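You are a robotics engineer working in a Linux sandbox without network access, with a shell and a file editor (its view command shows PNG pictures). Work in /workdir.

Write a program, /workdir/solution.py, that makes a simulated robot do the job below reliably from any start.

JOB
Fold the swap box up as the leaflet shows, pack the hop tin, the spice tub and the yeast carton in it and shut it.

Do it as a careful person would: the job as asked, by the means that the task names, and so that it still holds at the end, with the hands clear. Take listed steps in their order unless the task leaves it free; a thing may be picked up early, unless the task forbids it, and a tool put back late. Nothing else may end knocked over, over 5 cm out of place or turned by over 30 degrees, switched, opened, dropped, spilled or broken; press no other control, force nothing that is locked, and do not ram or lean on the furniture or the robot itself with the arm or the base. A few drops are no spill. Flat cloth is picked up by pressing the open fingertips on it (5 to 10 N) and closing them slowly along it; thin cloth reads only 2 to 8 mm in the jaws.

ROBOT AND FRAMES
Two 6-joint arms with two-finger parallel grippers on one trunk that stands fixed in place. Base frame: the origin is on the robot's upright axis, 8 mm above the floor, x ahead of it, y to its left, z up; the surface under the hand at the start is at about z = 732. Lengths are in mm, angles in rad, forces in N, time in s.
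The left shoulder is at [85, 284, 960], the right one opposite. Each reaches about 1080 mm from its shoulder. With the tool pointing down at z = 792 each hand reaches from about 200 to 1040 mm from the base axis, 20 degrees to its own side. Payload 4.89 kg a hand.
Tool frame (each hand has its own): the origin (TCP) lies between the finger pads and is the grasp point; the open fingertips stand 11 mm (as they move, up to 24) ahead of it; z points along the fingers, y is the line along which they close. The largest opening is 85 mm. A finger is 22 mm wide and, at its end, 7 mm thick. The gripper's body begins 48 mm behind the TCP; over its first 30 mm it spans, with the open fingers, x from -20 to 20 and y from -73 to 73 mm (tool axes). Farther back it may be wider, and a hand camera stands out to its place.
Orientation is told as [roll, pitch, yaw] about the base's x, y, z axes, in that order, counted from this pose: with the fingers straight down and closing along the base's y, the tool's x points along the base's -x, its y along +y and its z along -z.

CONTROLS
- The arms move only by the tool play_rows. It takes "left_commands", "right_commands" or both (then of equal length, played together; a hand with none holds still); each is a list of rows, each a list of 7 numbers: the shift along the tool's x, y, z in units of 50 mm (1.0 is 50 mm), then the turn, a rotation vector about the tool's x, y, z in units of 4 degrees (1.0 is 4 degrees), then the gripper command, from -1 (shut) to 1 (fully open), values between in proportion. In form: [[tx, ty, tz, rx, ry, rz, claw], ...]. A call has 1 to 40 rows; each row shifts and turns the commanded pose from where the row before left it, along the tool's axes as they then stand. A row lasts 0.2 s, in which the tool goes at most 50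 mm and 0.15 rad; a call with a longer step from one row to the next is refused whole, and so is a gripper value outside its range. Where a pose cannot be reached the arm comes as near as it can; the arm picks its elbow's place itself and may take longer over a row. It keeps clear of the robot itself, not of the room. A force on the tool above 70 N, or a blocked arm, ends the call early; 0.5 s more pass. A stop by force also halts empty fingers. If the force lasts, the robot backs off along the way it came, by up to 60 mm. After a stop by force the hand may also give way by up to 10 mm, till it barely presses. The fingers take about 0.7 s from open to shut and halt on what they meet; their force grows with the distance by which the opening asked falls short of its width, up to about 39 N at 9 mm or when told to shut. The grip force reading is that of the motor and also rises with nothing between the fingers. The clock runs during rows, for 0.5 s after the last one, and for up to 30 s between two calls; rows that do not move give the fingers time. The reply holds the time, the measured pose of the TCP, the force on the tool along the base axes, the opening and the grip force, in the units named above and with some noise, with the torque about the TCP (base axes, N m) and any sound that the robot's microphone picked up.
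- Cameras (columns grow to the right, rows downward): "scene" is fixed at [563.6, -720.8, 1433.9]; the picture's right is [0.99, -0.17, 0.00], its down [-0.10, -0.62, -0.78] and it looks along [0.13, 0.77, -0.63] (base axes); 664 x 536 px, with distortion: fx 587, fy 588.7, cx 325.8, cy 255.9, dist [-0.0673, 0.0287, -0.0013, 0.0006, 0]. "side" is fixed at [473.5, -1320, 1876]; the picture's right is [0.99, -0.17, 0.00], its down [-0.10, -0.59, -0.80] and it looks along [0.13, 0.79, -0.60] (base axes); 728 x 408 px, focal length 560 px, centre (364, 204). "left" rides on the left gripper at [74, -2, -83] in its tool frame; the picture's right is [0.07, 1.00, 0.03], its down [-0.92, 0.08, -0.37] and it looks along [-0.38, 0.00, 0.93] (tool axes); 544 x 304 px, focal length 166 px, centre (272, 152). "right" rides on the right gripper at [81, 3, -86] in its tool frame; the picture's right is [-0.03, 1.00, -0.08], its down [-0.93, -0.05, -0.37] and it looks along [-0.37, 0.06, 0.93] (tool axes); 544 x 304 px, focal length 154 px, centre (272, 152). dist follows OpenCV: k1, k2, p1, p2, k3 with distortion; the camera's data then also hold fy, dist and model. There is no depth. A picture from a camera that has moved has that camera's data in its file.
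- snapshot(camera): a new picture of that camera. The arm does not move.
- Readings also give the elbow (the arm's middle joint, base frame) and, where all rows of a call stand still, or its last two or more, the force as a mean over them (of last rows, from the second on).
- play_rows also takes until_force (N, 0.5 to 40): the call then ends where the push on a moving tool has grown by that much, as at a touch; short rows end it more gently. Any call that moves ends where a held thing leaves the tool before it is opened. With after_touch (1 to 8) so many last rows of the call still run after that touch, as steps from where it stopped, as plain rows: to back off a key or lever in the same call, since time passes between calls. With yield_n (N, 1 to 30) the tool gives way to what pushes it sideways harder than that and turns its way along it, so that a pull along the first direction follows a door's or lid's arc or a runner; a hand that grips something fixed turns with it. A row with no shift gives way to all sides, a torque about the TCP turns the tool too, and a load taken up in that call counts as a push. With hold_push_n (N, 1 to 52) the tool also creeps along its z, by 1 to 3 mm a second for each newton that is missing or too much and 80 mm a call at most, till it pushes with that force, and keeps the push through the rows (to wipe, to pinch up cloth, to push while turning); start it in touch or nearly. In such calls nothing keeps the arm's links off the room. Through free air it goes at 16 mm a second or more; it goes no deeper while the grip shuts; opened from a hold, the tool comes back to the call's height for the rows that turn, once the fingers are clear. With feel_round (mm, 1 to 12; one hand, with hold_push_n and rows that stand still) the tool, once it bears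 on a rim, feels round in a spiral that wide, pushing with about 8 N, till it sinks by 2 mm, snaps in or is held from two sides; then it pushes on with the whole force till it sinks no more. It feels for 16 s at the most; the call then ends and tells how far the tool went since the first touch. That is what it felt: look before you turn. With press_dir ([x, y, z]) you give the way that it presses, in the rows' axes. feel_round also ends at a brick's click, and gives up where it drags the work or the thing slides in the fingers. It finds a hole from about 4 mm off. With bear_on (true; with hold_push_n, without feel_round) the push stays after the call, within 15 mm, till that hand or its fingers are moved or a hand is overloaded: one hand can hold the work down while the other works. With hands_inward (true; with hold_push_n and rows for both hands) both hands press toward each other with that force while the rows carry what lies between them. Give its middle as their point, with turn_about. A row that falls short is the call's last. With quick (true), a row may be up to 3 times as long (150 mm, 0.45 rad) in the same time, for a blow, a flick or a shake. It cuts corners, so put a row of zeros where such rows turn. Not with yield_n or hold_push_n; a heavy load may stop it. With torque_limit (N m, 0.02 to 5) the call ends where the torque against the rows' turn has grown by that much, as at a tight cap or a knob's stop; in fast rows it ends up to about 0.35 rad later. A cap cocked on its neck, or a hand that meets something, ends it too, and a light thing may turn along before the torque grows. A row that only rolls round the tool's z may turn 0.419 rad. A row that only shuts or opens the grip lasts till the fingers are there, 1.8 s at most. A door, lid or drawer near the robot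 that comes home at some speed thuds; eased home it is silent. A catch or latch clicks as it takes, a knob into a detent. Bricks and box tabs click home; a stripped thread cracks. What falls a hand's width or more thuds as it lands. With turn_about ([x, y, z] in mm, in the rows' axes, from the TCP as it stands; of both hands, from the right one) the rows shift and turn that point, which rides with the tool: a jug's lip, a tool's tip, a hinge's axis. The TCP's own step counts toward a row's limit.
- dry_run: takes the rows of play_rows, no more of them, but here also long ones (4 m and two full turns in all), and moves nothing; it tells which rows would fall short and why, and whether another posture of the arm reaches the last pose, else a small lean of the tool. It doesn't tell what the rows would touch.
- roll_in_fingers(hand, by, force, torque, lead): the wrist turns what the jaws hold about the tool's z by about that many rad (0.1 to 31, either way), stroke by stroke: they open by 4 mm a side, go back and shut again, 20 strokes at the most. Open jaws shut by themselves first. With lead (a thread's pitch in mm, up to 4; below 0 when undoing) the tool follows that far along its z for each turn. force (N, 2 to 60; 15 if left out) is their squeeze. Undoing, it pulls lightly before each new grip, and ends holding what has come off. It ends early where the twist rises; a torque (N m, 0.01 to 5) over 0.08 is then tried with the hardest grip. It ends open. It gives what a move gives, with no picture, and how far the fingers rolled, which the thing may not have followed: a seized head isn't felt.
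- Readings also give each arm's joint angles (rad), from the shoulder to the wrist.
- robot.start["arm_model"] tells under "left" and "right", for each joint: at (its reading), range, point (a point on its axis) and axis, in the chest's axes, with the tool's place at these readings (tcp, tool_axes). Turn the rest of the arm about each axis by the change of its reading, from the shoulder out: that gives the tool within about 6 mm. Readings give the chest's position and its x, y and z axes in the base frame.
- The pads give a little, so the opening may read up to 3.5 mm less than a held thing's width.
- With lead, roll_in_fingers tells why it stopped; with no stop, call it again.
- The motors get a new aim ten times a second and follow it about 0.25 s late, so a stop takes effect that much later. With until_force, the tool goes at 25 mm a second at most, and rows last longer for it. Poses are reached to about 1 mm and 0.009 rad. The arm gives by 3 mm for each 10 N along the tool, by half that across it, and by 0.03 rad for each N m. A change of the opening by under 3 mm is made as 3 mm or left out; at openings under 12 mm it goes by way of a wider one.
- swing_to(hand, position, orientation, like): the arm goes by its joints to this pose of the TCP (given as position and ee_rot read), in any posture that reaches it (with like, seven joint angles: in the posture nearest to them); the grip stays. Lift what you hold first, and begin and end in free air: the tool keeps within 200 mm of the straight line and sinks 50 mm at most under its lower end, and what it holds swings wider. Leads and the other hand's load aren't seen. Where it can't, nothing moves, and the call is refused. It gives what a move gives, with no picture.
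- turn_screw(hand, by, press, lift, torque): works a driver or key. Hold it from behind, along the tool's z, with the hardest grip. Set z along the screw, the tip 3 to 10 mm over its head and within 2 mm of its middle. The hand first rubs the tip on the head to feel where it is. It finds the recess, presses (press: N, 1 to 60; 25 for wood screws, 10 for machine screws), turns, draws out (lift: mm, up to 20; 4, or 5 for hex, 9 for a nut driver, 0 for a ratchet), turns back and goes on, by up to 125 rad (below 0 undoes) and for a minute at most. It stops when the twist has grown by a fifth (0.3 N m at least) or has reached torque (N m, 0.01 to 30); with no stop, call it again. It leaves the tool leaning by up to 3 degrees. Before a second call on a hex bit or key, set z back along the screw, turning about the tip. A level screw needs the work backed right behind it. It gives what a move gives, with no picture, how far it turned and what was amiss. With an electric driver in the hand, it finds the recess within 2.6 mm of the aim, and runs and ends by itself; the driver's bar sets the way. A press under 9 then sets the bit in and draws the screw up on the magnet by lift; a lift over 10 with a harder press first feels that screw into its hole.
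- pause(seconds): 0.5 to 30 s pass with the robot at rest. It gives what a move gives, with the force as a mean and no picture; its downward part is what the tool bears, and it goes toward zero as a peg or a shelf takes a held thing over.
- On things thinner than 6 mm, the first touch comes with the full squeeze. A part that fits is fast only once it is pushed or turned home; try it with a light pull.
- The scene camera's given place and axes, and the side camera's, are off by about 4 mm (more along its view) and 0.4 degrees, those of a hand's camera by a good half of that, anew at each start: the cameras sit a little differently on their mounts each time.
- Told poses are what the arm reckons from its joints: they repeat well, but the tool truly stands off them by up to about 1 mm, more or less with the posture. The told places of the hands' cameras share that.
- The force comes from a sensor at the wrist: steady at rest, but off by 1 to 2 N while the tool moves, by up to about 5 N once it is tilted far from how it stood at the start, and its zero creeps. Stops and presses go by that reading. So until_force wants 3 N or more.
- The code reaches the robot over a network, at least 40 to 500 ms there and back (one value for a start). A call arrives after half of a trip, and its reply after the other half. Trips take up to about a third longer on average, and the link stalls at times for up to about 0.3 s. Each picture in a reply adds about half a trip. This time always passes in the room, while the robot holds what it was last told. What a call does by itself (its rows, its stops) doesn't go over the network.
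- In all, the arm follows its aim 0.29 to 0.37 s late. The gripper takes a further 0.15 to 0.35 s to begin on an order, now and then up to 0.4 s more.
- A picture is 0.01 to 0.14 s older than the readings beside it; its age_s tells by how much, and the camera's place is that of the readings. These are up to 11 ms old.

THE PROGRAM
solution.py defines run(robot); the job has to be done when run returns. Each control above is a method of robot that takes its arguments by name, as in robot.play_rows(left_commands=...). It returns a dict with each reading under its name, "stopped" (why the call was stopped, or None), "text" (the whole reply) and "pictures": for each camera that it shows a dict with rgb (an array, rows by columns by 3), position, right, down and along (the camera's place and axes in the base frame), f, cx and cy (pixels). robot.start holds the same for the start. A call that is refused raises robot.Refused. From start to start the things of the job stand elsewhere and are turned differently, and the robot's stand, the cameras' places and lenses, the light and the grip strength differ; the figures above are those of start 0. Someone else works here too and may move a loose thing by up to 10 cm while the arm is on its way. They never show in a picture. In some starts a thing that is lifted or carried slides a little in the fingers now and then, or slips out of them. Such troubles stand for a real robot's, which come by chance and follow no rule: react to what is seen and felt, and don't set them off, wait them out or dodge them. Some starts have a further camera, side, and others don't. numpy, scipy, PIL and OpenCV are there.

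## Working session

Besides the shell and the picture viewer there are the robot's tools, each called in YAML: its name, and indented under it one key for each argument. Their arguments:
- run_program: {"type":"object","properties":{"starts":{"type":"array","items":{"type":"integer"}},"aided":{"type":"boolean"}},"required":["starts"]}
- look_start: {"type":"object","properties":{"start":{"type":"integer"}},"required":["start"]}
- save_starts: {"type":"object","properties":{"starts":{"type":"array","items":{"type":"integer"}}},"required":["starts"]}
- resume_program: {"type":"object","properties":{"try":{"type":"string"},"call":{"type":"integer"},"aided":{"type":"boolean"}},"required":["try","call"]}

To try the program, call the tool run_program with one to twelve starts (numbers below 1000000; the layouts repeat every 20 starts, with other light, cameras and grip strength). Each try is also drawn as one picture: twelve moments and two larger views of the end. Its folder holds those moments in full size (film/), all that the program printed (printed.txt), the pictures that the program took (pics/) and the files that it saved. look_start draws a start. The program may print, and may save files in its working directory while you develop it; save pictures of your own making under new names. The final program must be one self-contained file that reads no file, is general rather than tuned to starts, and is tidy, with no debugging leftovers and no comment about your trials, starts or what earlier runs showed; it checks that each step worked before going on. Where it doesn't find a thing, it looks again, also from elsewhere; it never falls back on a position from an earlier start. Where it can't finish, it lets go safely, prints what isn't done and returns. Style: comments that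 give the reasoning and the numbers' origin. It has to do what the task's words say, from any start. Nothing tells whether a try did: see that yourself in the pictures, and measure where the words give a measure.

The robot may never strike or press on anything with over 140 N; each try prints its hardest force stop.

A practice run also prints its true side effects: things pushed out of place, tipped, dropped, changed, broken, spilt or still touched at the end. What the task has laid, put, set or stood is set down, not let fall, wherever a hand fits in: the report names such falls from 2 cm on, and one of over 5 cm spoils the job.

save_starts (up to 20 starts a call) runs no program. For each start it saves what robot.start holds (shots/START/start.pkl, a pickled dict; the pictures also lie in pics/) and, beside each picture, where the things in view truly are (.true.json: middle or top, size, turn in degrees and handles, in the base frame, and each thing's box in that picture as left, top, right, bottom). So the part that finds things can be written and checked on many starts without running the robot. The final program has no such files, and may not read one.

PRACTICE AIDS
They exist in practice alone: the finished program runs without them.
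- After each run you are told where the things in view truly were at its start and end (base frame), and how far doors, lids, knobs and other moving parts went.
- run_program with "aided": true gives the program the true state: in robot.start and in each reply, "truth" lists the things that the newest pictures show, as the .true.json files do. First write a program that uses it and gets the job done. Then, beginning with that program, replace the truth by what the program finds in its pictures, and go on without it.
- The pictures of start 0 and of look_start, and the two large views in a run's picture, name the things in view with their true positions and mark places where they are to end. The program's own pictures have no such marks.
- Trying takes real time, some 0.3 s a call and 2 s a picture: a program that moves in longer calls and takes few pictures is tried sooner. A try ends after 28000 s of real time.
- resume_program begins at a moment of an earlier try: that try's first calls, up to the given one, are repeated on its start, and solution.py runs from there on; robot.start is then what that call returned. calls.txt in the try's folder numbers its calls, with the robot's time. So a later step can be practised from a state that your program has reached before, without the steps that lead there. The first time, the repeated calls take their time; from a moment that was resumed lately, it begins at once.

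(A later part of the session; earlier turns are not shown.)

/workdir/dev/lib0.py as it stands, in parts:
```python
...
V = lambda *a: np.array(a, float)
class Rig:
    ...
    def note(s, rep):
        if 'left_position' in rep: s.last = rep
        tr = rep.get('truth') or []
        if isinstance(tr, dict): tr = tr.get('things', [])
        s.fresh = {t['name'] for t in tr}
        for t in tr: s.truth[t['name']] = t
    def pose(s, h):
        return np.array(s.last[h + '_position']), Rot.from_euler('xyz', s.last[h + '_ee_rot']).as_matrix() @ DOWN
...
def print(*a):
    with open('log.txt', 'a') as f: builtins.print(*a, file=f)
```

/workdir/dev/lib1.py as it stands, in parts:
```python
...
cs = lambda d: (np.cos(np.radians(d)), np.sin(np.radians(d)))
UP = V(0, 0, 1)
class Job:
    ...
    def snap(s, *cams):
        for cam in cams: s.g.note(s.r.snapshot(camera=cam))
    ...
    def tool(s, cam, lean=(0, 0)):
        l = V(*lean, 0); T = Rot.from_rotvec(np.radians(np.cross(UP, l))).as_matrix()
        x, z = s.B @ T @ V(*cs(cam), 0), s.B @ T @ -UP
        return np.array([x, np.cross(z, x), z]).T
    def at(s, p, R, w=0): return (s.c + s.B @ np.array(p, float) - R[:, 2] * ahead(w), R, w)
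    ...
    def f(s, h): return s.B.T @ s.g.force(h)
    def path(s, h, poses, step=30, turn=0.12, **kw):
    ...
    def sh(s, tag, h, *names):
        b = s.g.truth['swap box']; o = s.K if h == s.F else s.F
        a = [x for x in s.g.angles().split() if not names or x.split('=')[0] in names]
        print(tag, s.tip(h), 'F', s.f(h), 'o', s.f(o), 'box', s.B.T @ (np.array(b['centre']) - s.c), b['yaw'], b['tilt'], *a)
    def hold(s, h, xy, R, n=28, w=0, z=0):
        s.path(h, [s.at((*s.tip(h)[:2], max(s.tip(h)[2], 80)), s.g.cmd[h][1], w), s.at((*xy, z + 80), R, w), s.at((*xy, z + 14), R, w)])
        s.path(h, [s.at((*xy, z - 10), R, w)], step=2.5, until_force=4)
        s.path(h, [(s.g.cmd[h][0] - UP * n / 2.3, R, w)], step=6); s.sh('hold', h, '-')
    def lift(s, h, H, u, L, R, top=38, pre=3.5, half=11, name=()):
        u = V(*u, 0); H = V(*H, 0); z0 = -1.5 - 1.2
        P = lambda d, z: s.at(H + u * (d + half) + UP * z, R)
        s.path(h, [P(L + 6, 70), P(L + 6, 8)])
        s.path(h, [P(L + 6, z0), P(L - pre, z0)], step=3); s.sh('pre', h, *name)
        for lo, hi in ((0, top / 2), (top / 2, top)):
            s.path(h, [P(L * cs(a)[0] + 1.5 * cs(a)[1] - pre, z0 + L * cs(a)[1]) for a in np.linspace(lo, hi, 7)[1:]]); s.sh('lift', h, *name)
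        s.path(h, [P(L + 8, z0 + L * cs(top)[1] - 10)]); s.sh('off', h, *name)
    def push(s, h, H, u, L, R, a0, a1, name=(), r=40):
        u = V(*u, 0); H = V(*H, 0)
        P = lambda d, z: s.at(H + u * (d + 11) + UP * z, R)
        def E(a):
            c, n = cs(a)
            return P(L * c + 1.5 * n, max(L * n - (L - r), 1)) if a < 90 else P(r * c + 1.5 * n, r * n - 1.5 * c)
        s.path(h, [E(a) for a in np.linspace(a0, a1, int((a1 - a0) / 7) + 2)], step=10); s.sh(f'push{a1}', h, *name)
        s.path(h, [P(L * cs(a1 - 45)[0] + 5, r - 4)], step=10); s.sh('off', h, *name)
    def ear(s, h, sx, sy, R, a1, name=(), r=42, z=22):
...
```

```bash
cd /workdir; d=$(ls -d runs/* | tail -1); cut -c1-650 $d/log.txt | tr -s ' '; tail -1 $d/calls.txt
```

```text
e [ 0.6 -0.2 -0.3] [ 4.8 -1.4 1.9]
every row is in reach
hold [-0.5 59.8 7.3] F [ 9.2 -1.7 42.2] o [ 0. -0.5 0.2] box [0. 0. 0.5] -160.0 0
[ 0.7 -0.1 -0.3]
right side [ 86.5 -55. ] N 10 e [0.4 0.3 0.1] [ 2.9 -2.1 1.9]
 (u-0.5 z-0.1 Fu6.3 Fz-0.5 a0.9 p2.5)(u-1.6 z3.2 Fu5.5 Fz-1.5 a4.5 p3.6)(u-5.8 z10.0 Fu0.3 Fz-0.4 a0.0 p4.9) e [ 0.4 -0.4 0.2] [ 2.9 -2.1 1.9] hold [ 1.9 -1.1 41.4]
front wall [ 0. -81.5] N 7.0 e [-0.2 -0.4 0.8] [ 0.5 4.4 -0.3]
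 (u2.0 z-0.6 Fu10.9 Fz0.7 a0.2 p2.5)(u1.7 z3.4 Fu8.2 Fz-0.1 a2.0 p1.5)(u0.8 z9.3 Fu7.8 Fz0.0 a3.4 p1.2)(u-1.4 z22.4 Fu6.7 Fz-0.4 a7.0 p1.0) e [-0. 0.2 -0.3] [-1.9 -0.7 1.7] hold [ 0.7 1.1 40. ]
left side [-86.5 -55. ] N 10 e [-0. 0.4 -0.1] [ 0. 0. -1.1]
 (u-0.5 z0.2 Fu4.3 Fz-0.3 a1.4 p2.5)(u-1.6 z4.1 Fu6.6 Fz-1.7 a5.6 p4.1)(u-6.4 z10.2 Fu0.6 Fz-0.3 a0.0 p5.2) e [ 0.1 0. -0.5] [-1.9 -0.7 -2.1] hold [ 1.8 1.4 40.8]
right side [ 86.5 -55. ] N 13 e [-0.3 -0.8 -0.6] [-1.2 -2.6 -2.1]
 (u-0.0 z-0.5 Fu8.2 Fz-0.4 a0.4 p2.5)(u-1.3 z2.6 Fu8.2 Fz-1.4 a4.0 p3.9)(u-3.0 z8.1 Fu10.3 Fz-1.2 a10.0 p5.3)(u-10.2 z16.3 Fu0.5 Fz0.0 a0.0 p6.2) e [ 0.8 0.5 -0.6] [-1.2 -2.6 -1.1] hold [-2.8 1.6 39.4]
front wall [ 0. -81.5] N 9.1 e [-0. 0.4 -0. ] [-0.9 -3.5 1.7]
 (u1.8 z-0.9 Fu11.3 Fz0.2 a0.1 p2.5)(u1.3 z3.0 Fu10.8 Fz-0.3 a1.9 p1.9)(u0.6 z9.7 Fu8.6 Fz-0.1 a3.5 p1.4)(u-2.0 z22.1 Fu8.5 Fz0.8 a5.9 p1.6) e [-0.4 -0.6 -0.9] [-3.1 -3.3 1.7] hold [-2.3 3.5 39.2]
left side [-86.5 -55. ] N 13 e [-0.1 0.3 -0.1] [ 0. 0. -3.6]
 (u-1.2 z0.5 Fu4.4 Fz0.1 a1.5 p2.5)(u-2.4 z4.2 Fu6.7 Fz-1.4 a5.5 p5.0)(u-4.3 z9.7 Fu10.1 Fz-2.0 a11.6 p6.8)(u-11.1 z18.0 Fu-0.2 Fz0.0 a0.0 p7.9) e [ 0.2 -0. 0.3] [0. 0. 5.4] hold [-0.4 2.7 39.3]
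right side [ 86.5 -55. ] N 16 e [ 0.5 -0.8 -0.6] [ 0. 0. -4.1]
 (u0.1 z-0.7 Fu7.3 Fz-0.1 a0.4 p2.5)(u-1.9 z3.2 Fu8.2 Fz-1.2 a4.5 p5.0)(u-3.9 z8.2 Fu10.8 Fz-1.9 a10.0 p7.3)(u-12.8 z17.2 Fu0.6 Fz0.0 a0.0 p9.0) e [1.1 0.2 0.5] [-1.2 -2.6 3.9] hold [-5.3 2.7 38.6]
front wall [ 0. -81.5] N 11.2 e [-0.4 0.6 0.6] [-0.9 -3.5 3.2]
 (u1.9 z-0.6 Fu12.6 Fz0.1 a0.3 p2.5)(u1.4 z3.5 Fu12.8 Fz-0.2 a2.0 p2.1)(u0.8 z9.6 Fu8.5 Fz0.1 a3.6 p1.6)(u-2.5 z23.1 Fu8.9 Fz0.7 a5.6 p2.4) e [-0.1 -0.7 -0.2] [-1.2 -2.5 3.2] hold [-3.5 4.7 38.9]
left side [-86.5 -55. ] N 16 e [ 0.7 0.2 -0.3] [ 1.9 0.6 -1.6]
 (u-0.9 z0.3 Fu5.1 Fz-0.2 a1.6 p2.5)(u-2.1 z4.8 Fu8.1 Fz-1.9 a6.3 p5.0)(u-4.3 z9.7 Fu11.4 Fz-1.7 a11.8 p7.3)(u-13.0 z17.9 Fu0.4 Fz-0.1 a0.1 p8.8) e [-0.1 -0.2 0.6] [ 1.9 0.6 -3.6] hold [ 0.4 3.4 39.6]
{'stopped': None, 'text': 'every row is in reach', 'every row is in reach': '', 'pictures': {}}
hold [ -0.5 185.2 7.9] F [ 5.3 -5.9 31.2] o [-0.3 0.5 0.1] box [ 3.8 -1.3 0.5] -160.0 0
right lid wing [ 82. 240.] N 10 e [-1.2 0.2 1.2] [ 3.8 1.4 -3.1]
 (u1.0 z-0.9 Fu10.2 Fz0.1 a0.4 p2.5)(u0.5 z2.0 Fu10.2 Fz-1.0 a4.3 p2.5)(u-0.6 z7.8 Fu10.9 Fz-1.4 a11.8 p2.5)(u-6.8 z13.9 Fu-0.5 Fz0.0 a0.1 p2.5) e [ 1.3 0.2 -0.1] [ 3.5 -0.9 -3.1] hold [ 0.8 -5.7 30.7]
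lid flap [ 0. 287.7] N 10 e [ 0.7 -0.9 -0.2] [ 2.1 2.9 -0.9]
 (u-0.5 z-0.1 Fu6.5 Fz0.0 a2.0 p2.5)(u-0.8 z3.5 Fu9.8 Fz-0.2 a6.3 p3.5)(u-2.0 z9.6 Fu9.3 Fz-1.2 a13.4 p3.6)(u-8.0 z13.8 Fu0.7 Fz0.0 a0.0 p4.0) e [0.2 0.7 0.1] [ 2.1 2.9 -1.9] hold [ 0.7 -5.8 30.8]
left lid wing [-82. 240.] N 10 e [ 0.4 0.4 -0.5] [-3.8 -1.4 -0.1]
 (u1.3 z0.8 Fu10.8 Fz-0.8 a2.9 p2.5)(u0.7 z3.9 Fu10.6 Fz-1.4 a7.0 p2.3)(u-0.4 z10.3 Fu10.5 Fz-2.3 a15.1 p2.2)(u-4.8 z14.2 Fu1.0 Fz0.1 a0.2 p2.4) e [-0.4 -0.3 -0.3] [-0.7 1.9 -0.1] hold [ 1. -5.4 30.9]
right lid wing [ 82. 240.] N 13 e [ 0.2 -0.5 -0.1] [ 0. 0. -0.1]
 (u1.4 z-1.0 Fu9.9 Fz0.3 a0.2 p2.5)(u0.7 z2.7 Fu9.3 Fz-1.2 a4.8 p3.4)(u-1.3 z8.5 Fu12.3 Fz-0.9 a12.8 p4.5)(u-2.7 z13.0 Fu14.6 Fz0.4 a17.9 p4.9) e [ 0.4 0.2 -0. ] [ 0. 0. -0.1] hold [-2.1 -3.4 30.6]
lid flap [ 0. 287.7] N 13 e [0.2 0.4 0.1] [-1.9 -0.7 -2.9]
 (u-0.7 z0.1 Fu4.8 Fz0.3 a1.8 p2.5)(u-1.0 z4.0 Fu9.9 Fz-0.8 a6.8 p4.8)(u-2.3 z10.2 Fu13.1 Fz-0.7 a15.0 p5.8)(u-3.6 z15.0 Fu14.7 Fz1.5 a21.3 p6.0) e [-0.9 0.4 0.2] [-1.9 -0.7 -2.9] hold [-2.1 -3.3 30.4]
left lid wing [-82. 240.] N 13 e [-0.3 0.3 0.8] [-0.7 1.9 -3.1]
 (u1.2 z0.3 Fu11.7 Fz-0.3 a2.5 p2.5)(u0.5 z4.0 Fu12.2 Fz-1.0 a7.4 p2.9)(u-1.1 z10.1 Fu11.9 Fz-1.4 a14.9 p3.2)(u-2.8 z14.8 Fu13.1 Fz-0.5 a21.2 p3.7) e [ 0.1 0.1 -0.4] [-0.7 1.9 -4.1] hold [ 1.3 -2.8 30.7]
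right lid wing [ 82. 240.] N 16 e [-0.5 0.4 0.3] [-0.7 1.9 -3.1]
 (u1.3 z-1.1 Fu10.0 Fz0.5 a2.8 p2.5)(u0.0 z2.8 Fu12.2 Fz0.1 a7.7 p4.2)(u-1.8 z8.6 Fu14.5 Fz0.2 a15.5 p5.3)(u-3.6 z13.0 Fu15.1 Fz0.7 a21.2 p5.9) e [ 0.8 -0.1 0.4] [-0.7 1.9 -3.1] hold [-2.4 -3.4 30.7]
lid flap [ 0. 287.7] N 16 e [ 0.6 -0.2 -0.5] [-1. 2.8 -2.9]
 (u-0.5 z-0.2 Fu4.7 Fz0.4 a7.1 p2.5)(u-1.4 z4.4 Fu9.9 Fz-0.1 a12.9 p5.0)(u-3.3 z10.8 Fu14.2 Fz1.7 a21.3 p6.8)(u-5.1 z15.0 Fu13.8 Fz2.7 a27.2 p7.3) e [-0.6 0.3 0.2] [1.9 0.7 3.1] hold [-2.3 -3.1 30.3]
left lid wing [-82. 240.] N 16 e [-0.3 -0.2 0.7] [-0.7 1.9 -2.1]
 (u1.2 z0.6 Fu11.8 Fz0.8 a7.4 p2.5)(u-0.2 z4.6 Fu12.4 Fz-0.2 a12.6 p3.7)(u-2.6 z10.9 Fu12.0 Fz-0.5 a20.9 p4.7)(u-4.5 z15.7 Fu15.2 Fz1.7 a27.6 p6.1) e [-0.6 0.1 -0.5] [-0.7 1.9 -1.1] hold [ 2. -3.7 30.7]
120 283.1 s play_rows
```

```bash
cd /workdir
python3 - <<'E'
s=open('dev/lib1.py').read()
i=s.index("    def lift("); k=s.index("    def push(")
s=s[:i]+'''    def lift(s, h, H, u, L, R, top=38, N=15, name=()):
        u = V(*u, 0); H = V(*H, 0); z0 = -1.7; pre = 3.5
        P = lambda d, z: s.at(H + u * (d + 11) + UP * z, R)
        s.path(h, [P(L + 6, 70), P(L + 6, 4)])
        s.g.cmd[h] = (s.g.pose(h)[0], s.g.cmd[h][1])
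        s.path(h, [P(L + 6, z0), P(L - pre, z0), P(L - pre, z0 + 2)], step=2)
        st = [2, 2, 6, 12, L * cs(top)[1]]
        for lo, hi in zip(st, st[1:]):
            d = u * np.sqrt(1 - (lo / L) ** 2) + UP * lo / L
            pre += np.clip((N - s.f(h) @ d) / 3.5, -1, 2.5)
            s.path(h, [P(np.sqrt(L * L - a * a) - pre, z0 + a) for a in np.linspace(lo, hi, int((hi - lo) / 2.5) + 2)])
        s.sh('lift', h, *name)
        s.path(h, [P(L + 8, z0 + L * cs(top)[1] - 10)]); s.sh('off', h, *name)
'''+s[k:]
open('dev/lib1.py','w').write(s)
E
cat > dev/e7.py <<'E'
def run(robot):
    t0 = time.time()
    j = Job(robot, z=750.5); g = j.g; F, K = j.F, j.K
    R = j.tool(0)
    j.path(F, [j.at((150, -150, 150), R)])
    j.hold(K, (0, 15), j.tool(-90, (0, 35)), n=38)
    j.lift(F, (86.5, -10), (1, 0), 53, R, name=['rs'])
    j.push(F, (86.5, -45), (1, 0), 53, R, 0, 70, ['rs'])
    for a in (90, 105, 115, 125): j.push(F, (86.5, -45), (1, 0), 53, R, a - 60, a, ['rs'])
    j.path(F, [j.at((110, -55, 90), R)]); j.snap(F)
    print(time.time() - t0)
    j.path(F, [j.at((0, -120, 90), R)])
    j.lift(F, (-86.5, -10), (-1, 0), 53, R, name=['ls', 'rs'])
    j.push(F, (-86.5, -45), (-1, 0), 53, R, 0, 115, ['ls', 'rs'])
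    j.path(F, [j.at((-110, -55, 90), R)]); j.snap(F, K)
    print(time.time() - t0)
    g.note(robot.pause(seconds=20)); j.sh('wait', F)
    print(time.time() - t0)
    j.ear(F, -1, -1, R, 115, ['ls', 'lfe'])
    j.path(F, [j.at((-40, -120, 100), R)]); j.snap(F, K, 'scene')
    print(time.time() - t0)
E
sed -i 's/cs(a1 - 45)\[0\] + 5/cs(a1 - 60)[0] + 5/' dev/lib1.py
cat dev/lib0.py dev/lib1.py dev/e7.py > solution.py
```

```text
(no output)
```

run_program:
  starts: [3]
  aided: true

```text
start 3: the program ran to its end; ended at 118 s after 45 calls; force stops 0; side effects: hb swap box is still touched; picture: runs/012_start3/film.png
truly, at the start (base frame, mm): swap box middle [568.0, 27.0, 751.0], turned -160.0 degrees; hop tin middle [487.0, 363.0, 760.0], turned 44.0 degrees; swap box inside top [568.0, 25.0, 753.0], turned -160.0 degrees; spice tub middle [503.0, -379.0, 760.0], turned 165.0 degrees; yeast carton middle [632.0, 408.0, 760.0], turned -14.0 degrees; marmalade jar middle [679.0, 524.0, 804.0], turned -156.0 degrees; swap box back wall middle [605.0, -75.0, 751.0], turned to -0.0 degrees (shut 90.0, open 0.0); swap box lid middle [641.0, -171.0, 751.0], turned to 0.0 degrees (shut 90.0, open 0.0); swap box right lid wing middle [546.0, -210.0, 751.0], turned to 0.0 degrees (shut 90.0, open 0.0); swap box right back ear middle [499.0, -113.0, 751.0], turned to 0.0 degrees (shut 90.0, open 0.0); swap box left lid wing middle [738.0, -139.0, 751.0], turned to 0.0 degrees (shut 90.0, open 0.0); swap box left back ear middle [711.0, -35.0, 751.0], turned to 0.0 degrees (shut 90.0, open 0.0); swap box lid flap middle [675.0, -263.0, 751.0], turned to 0.0 degrees (shut 90.0, open 0.0); swap box right side middle [462.0, -12.0, 751.0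], turned to -0.0 degrees (shut 90.0, open 0.0); swap box left side middle [674.0, 66.0, 751.0], turned to -0.0 degrees (shut 90.0, open 0.0); disc case middle [917.0, 465.0, 812.0], turned -127.0 degrees
truly, at the end (base frame, mm): swap box middle [572.0, 27.0, 751.0], turned -160.0 degrees; hop tin middle [487.0, 363.0, 760.0], turned 44.0 degrees; swap box inside top [572.0, 26.0, 753.0], turned -160.0 degrees; spice tub middle [503.0, -379.0, 760.0], turned 165.0 degrees; yeast carton middle [632.0, 408.0, 760.0], turned -14.0 degrees; swap box back wall middle [609.0, -74.0, 751.0], turned to 0.0 degrees (shut 90.0, open 0.0); swap box left side middle [671.0, 64.0, 770.0], turned to 44.2 degrees (shut 90.0, open 0.0); swap box right side middle [466.0, -12.0, 755.0], turned to 8.2 degrees (shut 90.0, open 0.0); swap box left front ear middle [634.0, 165.0, 769.0], turned to -1.5 degrees (shut 90.0, open 0.0); swap box front wall middle [534.0, 129.0, 751.0], turned to 0.0 degrees (shut 90.0, open 0.0); swap box wall top middle [524.0, 157.0, 751.0], turned to -0.0 degrees (shut 90.0, open 0.0); swap box left back ear middle [708.0, -37.0, 770.0], turned to 0.1 degrees (shut 90.0, open 0.0); swap box inner wall middle [514.0, 185.0, 751.0], turned to -0.0 degrees (shut 90.0, open 0.0); swap box right back ear middle [503.0, -113.0, 755.0], turned to 0.0 degrees (shut 90.0, open 0.0); swap box right front ear middle [429.0, 89.0, 755.0], turned to 0.0 degrees (shut 90.0, open 0.0); swap box lid middle [644.0, -171.0, 751.0], turned to -0.0 degrees (shut 90.0, open 0.0)
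truly, parts that move: swap box back wall turns from 90 (shut) to 0 (open) degrees: -0 at the start, -0 to -0 on the way, 0 at the end; swap box lid turns from 90 (shut) to 0 (open) degrees: 0 at the start, 0 to 0 on the way, -0 at the end; swap box right lid wing turns from 90 (shut) to 0 (open) degrees: 0 at the start, 0 to 0 on the way, 0 at the end; swap box right back ear turns from 90 (shut) to 0 (open) degrees: 0 at the start, 0 to 0 on the way, 0 at the end; swap box left lid wing turns from 90 (shut) to 0 (open) degrees: 0 at the start, 0 to 0 on the way, 0 at the end; swap box left back ear turns from 90 (shut) to 0 (open) degrees: 0 at the start, 0 to 0.1 on the way, 0.1 at the end; swap box lid flap turns from 90 (shut) to 0 (open) degrees: 0 at the start, 0 to 0 on the way, 0 at the end; swap box right side turns from 90 (shut) to 0 (open) degrees: -0 at the start, -0 to 10.6 on the way, 8.2 at the end
```

```bash
cd /workdir; d=$(ls -d runs/* | tail -1); cut -c1-650 $d/log.txt | tr -s ' '; tail -1 $d/calls.txt; ls $d/pics/ | grep png | tr '\n' ' '
```

```text
hold [ 0.2 14.7 7.2] F [ 9.8 -0.4 40.3] o [-0. -0.4 0.3] box [0. 0. 0.5] -160.0 0
lift [130.7 -9.4 31.1] F [ 0.6 -0.4 -0.2] o [-1.1 0.9 38.1] box [-5. 0.8 0.5] -160.0 0 rs=8
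off [157.8 -9.5 21.7] F [-0.1 -0.2 0. ] o [-1.1 0.8 37.7] box [-5. 0.8 0.5] -160.0 0 rs=8
push70 [117.1 -44.4 37.2] F [ 0.6 0.2 -0.4] o [-1.1 0.8 38. ] box [-5. 0.8 0.5] -160.0 0 rs=8
off [154.4 -44.3 36.6] F [-0.4 -0.4 -0.2] o [-1.1 1. 37.6] box [-5. 0.8 0.5] -160.0 0 rs=8
push90 [ 98.8 -44.2 40.4] F [ 0.4 -0.3 0.4] o [-1.4 0.7 37.7] box [-5. 0.8 0.5] -160.0 0 rs=8
off [148.3 -44.5 36.2] F [-0. -0.3 -0.2] o [-1.1 1.1 37.6] box [-5. 0.8 0.5] -160.0 0 rs=8
push105 [ 88.7 -44.4 39.1] F [ 0.6 -0.2 0. ] o [-1.2 1.1 38.1] box [-5. 0.8 0.5] -160.0 0 rs=8
off [139.7 -44.6 36.4] F [-0.2 -0.2 0. ] o [-1.4 0.8 37.5] box [-5. 0.8 0.5] -160.0 0 rs=8
push115 [ 81.8 -44.4 36.6] F [ 0.8 -0.2 0.1] o [-1.1 1. 37.9] box [-5. 0.8 0.5] -160.0 0 rs=8
off [133.3 -44.3 35.8] F [ 0.1 -0.4 0.4] o [-1.4 1.1 37.7] box [-5. 0.8 0.5] -160.0 0 rs=8
push125 [ 76.2 -44. 33.8] F [ 0.3 -0.4 0.4] o [-1.5 1.2 37.6] box [-5. 0.8 0.5] -160.0 0 rs=8
off [124.9 -44.9 36. ] F [-0. -0.4 0.1] o [-1.5 1. 37.5] box [-5. 0.8 0.5] -160.0 0 rs=8
72.36632800102234
lift [-140.8 -10.9 33.2] F [-11. -1.9 3.1] o [ 3.7 1.6 38.9] box [-2.8 1. 0.5] -160.0 0 ls=40 rs=8
off [-158.7 -10.2 21. ] F [ 0.6 -0.3 0.3] o [ 3.2 1.8 38.4] box [-2.8 1. 0.5] -160.0 0 ls=16 rs=8
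push115 [-84.4 -45.2 37.7] F [-4. 0.3 0.1] o [ 3.1 1.5 38.7] box [-2.8 1. 0.5] -160.0 0 ls=114 rs=8
off [-133.4 -45.2 36.5] F [ 0.4 0.1 -0.1] o [ 3. 1.7 38.7] box [-2.8 1. 0.5] -160.0 0 ls=58 rs=8
111.00594830513
wait [-110.7 -55.1 90.3] F [-0.2 -0.7 0.2] o [ 1.6 1.2 38.2] box [-2.8 1. 0.5] -160.0 0 bw=0 fw=0 iw=-0 lbe=0 lfe=0 llw=0? ls=58 l=-0 lf=0? rbe=0 rfe=0 rlw=0? rs=8 wt=-0
130.99461960792542
ear115 [-41.5 -76.1 22.7] F [-0. -0.3 -0.2] o [ 1.1 1.4 38.3] box [-3.8 1.4 0.5] -160.0 0 lfe=-2 ls=44
off [ -53.2 -109. 77.1] F [-0.1 -0.7 0.1] o [ 0.9 1.1 37.7] box [-3.8 1.4 0.5] -160.0 0 lfe=-2 ls=44
145.53286695480347
45 117.2 s snapshot
000_left.png 000_right.png 000_scene.png 000_side.png 001_scene.png 033_left.png 049_left.png 050_right.png 058_left.png 059_right.png 060_scene.png 
```

```bash
cd /workdir; ls; ls dev runs; cat dev/lib0.py dev/lib1.py
```

```text
dev
geo.py
mont.py
pics
runs
shots
solution.py
start0
vis.py
dev:
e1.py
e2.py
e3.py
e4.py
e5.py
e6.py
e7.py
e8.py
e9.py
lib0.py
lib1.py

runs:
002_start9
003_start9
004_start3
005_start3
006_start3
007_start3
009_start3
010_start3
011_start3
012_start3
import time, pickle
import numpy as np
from scipy.spatial.transform import Rotation as Rot
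np.set_printoptions(precision=1, suppress=True, linewidth=200)
DOWN = np.diag([-1.0, 1.0, -1.0])
def rx(d): return Rot.from_euler('x', d, degrees=True).as_matrix()
def ry(d): return Rot.from_euler('y', d, degrees=True).as_matrix()
def rz(d): return Rot.from_euler('z', d, degrees=True).as_matrix()
V = lambda *a: np.array(a, float)

class Rig:
    def __init__(s, robot):
        s.r = robot; s.last = robot.start
        s.grip = {h: robot.start[h + '_opening'] for h in ('left', 'right')}
        s.cmd = {h: s.pose(h) for h in ('left', 'right')}
        s.truth = {}
        s.note(robot.start)
    def note(s, rep):
        if 'left_position' in rep: s.last = rep
        tr = rep.get('truth') or []
        if isinstance(tr, dict): tr = tr.get('things', [])
        s.fresh = {t['name'] for t in tr}
        for t in tr: s.truth[t['name']] = t
    def pose(s, h):
        return np.array(s.last[h + '_position']), Rot.from_euler('xyz', s.last[h + '_ee_rot']).as_matrix() @ DOWN
    def force(s, h): return np.array(s.last[h + '_force'])
    def play(s, paths, **kw):
        args = {}; begin = dict(s.cmd)
        for h, path in paths.items():
            p, R = s.cmd[h]; rows = []
            for q, Q, g in path:
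                rows.append([*(R.T @ (q - p) / 50), *(Rot.from_matrix(R.T @ Q).as_rotvec() / np.radians(4)), float(np.clip(g / 42.5 - 1, -1, 1))])
                p, R = q, Q
            args[h + '_commands'] = [[float(x) for x in r] for r in rows]
            s.cmd[h] = (p, R); s.grip[h] = g
        rep = s.r.play_rows(**args, **kw); s.note(rep)
        if rep['stopped']:
            for h in s.cmd:
                if h not in paths: s.cmd[h] = s.pose(h)
            for h, path in paths.items():
                m, M = s.pose(h); best = None; pts = [begin[h]] + [x[:2] for x in path]
                for (p, R), (q, Q) in zip(pts, pts[1:]):
                    d = q - p; t = np.clip((m - p) @ d / max(d @ d, 1e-9), 0, 1); e = np.linalg.norm(p + t * d - m)
                    if best is None or e < best[0]: best = (e, p + t * d, R @ Rot.from_rotvec(t * Rot.from_matrix(R.T @ Q).as_rotvec()).as_matrix())
                s.cmd[h] = best[1:] if "row's line" in rep['stopped'] else (m, M)
        if rep['stopped'] and 'as much as was asked' not in rep['stopped']: print('  stopped:', rep['stopped'][:90])
        return rep
    def move(s, step=40, turn=0.12, n=1, **goals):
        kw = {k: goals.pop(k) for k in list(goals) if k not in ('left', 'right')}
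        G = {}
        for h, g in goals.items():
            g = list(g) + [None] * (3 - len(g))
            p, R = s.cmd[h]
            q = p if g[0] is None else np.array(g[0], float); Q = R if g[1] is None else g[1]
            rv = Rot.from_matrix(R.T @ Q).as_rotvec()
            G[h] = (p, R, q, rv, s.grip[h] if g[2] is None else g[2])
            n = max(n, int(np.ceil(np.linalg.norm(q - p) / step)), int(np.ceil(np.linalg.norm(rv) / turn)))
        paths = {h: [(p + (q - p) * t, R @ Rot.from_rotvec(rv * t).as_matrix(), g) for t in np.arange(1, n + 1) / n] for h, (p, R, q, rv, g) in G.items()}
        for i in range(0, n, 40):
            rep = s.play({h: P[i:i + 40] for h, P in paths.items()}, **kw)
            if rep['stopped']: break
        return rep
    def angles(s):
        return ' '.join(f"{''.join(w[0] for w in n[9:].split())}={t['now']:.0f}{'' if n in s.fresh else '?'}" for n, t in sorted(s.truth.items()) if 'now' in t and n.startswith('swap'))
    def show(s, tag, h=None):
        b = s.truth.get('swap box', {})
        print(tag, 't=%.1f' % s.last['time_s'], *[f"{k[0]}:{s.pose(k)[0]} e{s.pose(k)[0]-s.cmd[k][0]} F{s.force(k)} o{s.last[k+'_opening']}" for k in ([h] if h else ['left', 'right'])], '| box', b.get('centre'), b.get('yaw'), b.get('tilt'), s.angles())

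import builtins
def print(*a):
    with open('log.txt', 'a') as f: builtins.print(*a, file=f)

def ahead(w): return 24.3 - 57.2 + np.sqrt(57.5 ** 2 - (w / 2 - 5.7) ** 2)
cs = lambda d: (np.cos(np.radians(d)), np.sin(np.radians(d)))
UP = V(0, 0, 1)
class Job:
    def __init__(s, robot, z=None):
        s.r = robot; s.g = Rig(robot); s.z = z
        s.snap('scene'); s.frame()
    def snap(s, *cams):
        for cam in cams: s.g.note(s.r.snapshot(camera=cam))
    def frame(s):
        b = s.g.truth['swap box']; s.c = np.array(b['centre']); B = rz(b['yaw'])
        if s.z is not None: s.c[2] = s.z
        s.mir = B[0, 0] > 0
        if s.mir: B[:, 0] *= -1
        s.B = B; s.F, s.K = ('right', 'left') if s.mir else ('left', 'right')
    def tool(s, cam, lean=(0, 0)):
        l = V(*lean, 0); T = Rot.from_rotvec(np.radians(np.cross(UP, l))).as_matrix()
        x, z = s.B @ T @ V(*cs(cam), 0), s.B @ T @ -UP
        return np.array([x, np.cross(z, x), z]).T
    def at(s, p, R, w=0): return (s.c + s.B @ np.array(p, float) - R[:, 2] * ahead(w), R, w)
    def tip(s, h):
        p, R = s.g.pose(h); return s.B.T @ (p + R[:, 2] * ahead(s.g.last[h + '_opening']) - s.c)
    def f(s, h): return s.B.T @ s.g.force(h)
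    def path(s, h, poses, step=30, turn=0.12, **kw):
        p, R = s.g.cmd[h]; w0 = s.g.grip[h]; out = []
        for q, Q, w in poses:
            rv = Rot.from_matrix(R.T @ Q).as_rotvec(); n = max(1, int(np.ceil(np.linalg.norm(q - p) / step)), int(np.ceil(np.linalg.norm(rv) / turn)))
            out += [(p + (q - p) * t, R @ Rot.from_rotvec(rv * t).as_matrix(), w) for t in np.arange(1, n + 1) / n]; p, R = q, Q
        for i in range(0, len(out), 40):
            rep = s.g.play({h: out[i:i + 40]}, **kw)
            for l in rep['text'].split('\n'):
                if not l.startswith(('left', 'right', 'chest', 'time', 'stopped')): print('   >>', l)
            if rep['stopped']: break
        return rep
    def sh(s, tag, h, *names):
        b = s.g.truth['swap box']; o = s.K if h == s.F else s.F
        a = [x for x in s.g.angles().split() if not names or x.split('=')[0] in names]
        print(tag, s.tip(h), 'F', s.f(h), 'o', s.f(o), 'box', s.B.T @ (np.array(b['centre']) - s.c), b['yaw'], b['tilt'], *a)
    def hold(s, h, xy, R, n=28, w=0, z=0):
        s.path(h, [s.at((*s.tip(h)[:2], max(s.tip(h)[2], 80)), s.g.cmd[h][1], w), s.at((*xy, z + 80), R, w), s.at((*xy, z + 14), R, w)])
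        s.path(h, [s.at((*xy, z - 10), R, w)], step=2.5, until_force=4)
        s.path(h, [(s.g.cmd[h][0] - UP * n / 2.3, R, w)], step=6); s.sh('hold', h, '-')
    def lift(s, h, H, u, L, R, top=38, N=15, name=()):
        u = V(*u, 0); H = V(*H, 0); z0 = -1.7; pre = 3.5
        P = lambda d, z: s.at(H + u * (d + 11) + UP * z, R)
        s.path(h, [P(L + 6, 70), P(L + 6, 4)])
        s.g.cmd[h] = (s.g.pose(h)[0], s.g.cmd[h][1])
        s.path(h, [P(L + 6, z0), P(L - pre, z0), P(L - pre, z0 + 2)], step=2)
        st = [2, 2, 6, 12, L * cs(top)[1]]
        for lo, hi in zip(st, st[1:]):
            d = u * np.sqrt(1 - (lo / L) ** 2) + UP * lo / L
            pre += np.clip((N - s.f(h) @ d) / 3.5, -1, 2.5)
            s.path(h, [P(np.sqrt(L * L - a * a) - pre, z0 + a) for a in np.linspace(lo, hi, int((hi - lo) / 2.5) + 2)])
        s.sh('lift', h, *name)
        s.path(h, [P(L + 8, z0 + L * cs(top)[1] - 10)]); s.sh('off', h, *name)
    def push(s, h, H, u, L, R, a0, a1, name=(), r=40):
        u = V(*u, 0); H = V(*H, 0)
        P = lambda d, z: s.at(H + u * (d + 11) + UP * z, R)
        def E(a):
            c, n = cs(a)
            return P(L * c + 1.5 * n, max(L * n - (L - r), 1)) if a < 90 else P(r * c + 1.5 * n, r * n - 1.5 * c)
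        s.path(h, [E(a) for a in np.linspace(a0, a1, int((a1 - a0) / 7) + 2)], step=10); s.sh(f'push{a1}', h, *name)
        s.path(h, [P(L * cs(a1 - 60)[0] + 5, r - 4)], step=10); s.sh('off', h, *name)
    def ear(s, h, sx, sy, R, a1, name=(), r=42, z=22):
        H = V(86.5 * sx, 78 * sy, z); A = s.B.T @ R
        def E(a, off=0):
            c, n = cs(a); d = V(-sx * n, sy * c, 0); m = V(sx * c, sy * n, 0)
            return s.at(H + d * r + m * (1.5 + off + 11 * abs(m @ A[:, 0]) + 12.5 * abs(m @ A[:, 1])), R)
        up = lambda P, dz: (P[0] + UP * dz, *P[1:])
        s.path(h, [up(E(0, 10), 55), E(0, 10)])
        s.path(h, [E(a) for a in np.linspace(0, a1, 16)], step=12); s.sh(f'ear{a1}', h, *name)
        s.path(h, [E(a) for a in (a1 - 20, a1 - 45)] + [up(E(a1 - 45), 55)], step=20); s.sh('off', h, *name)
```

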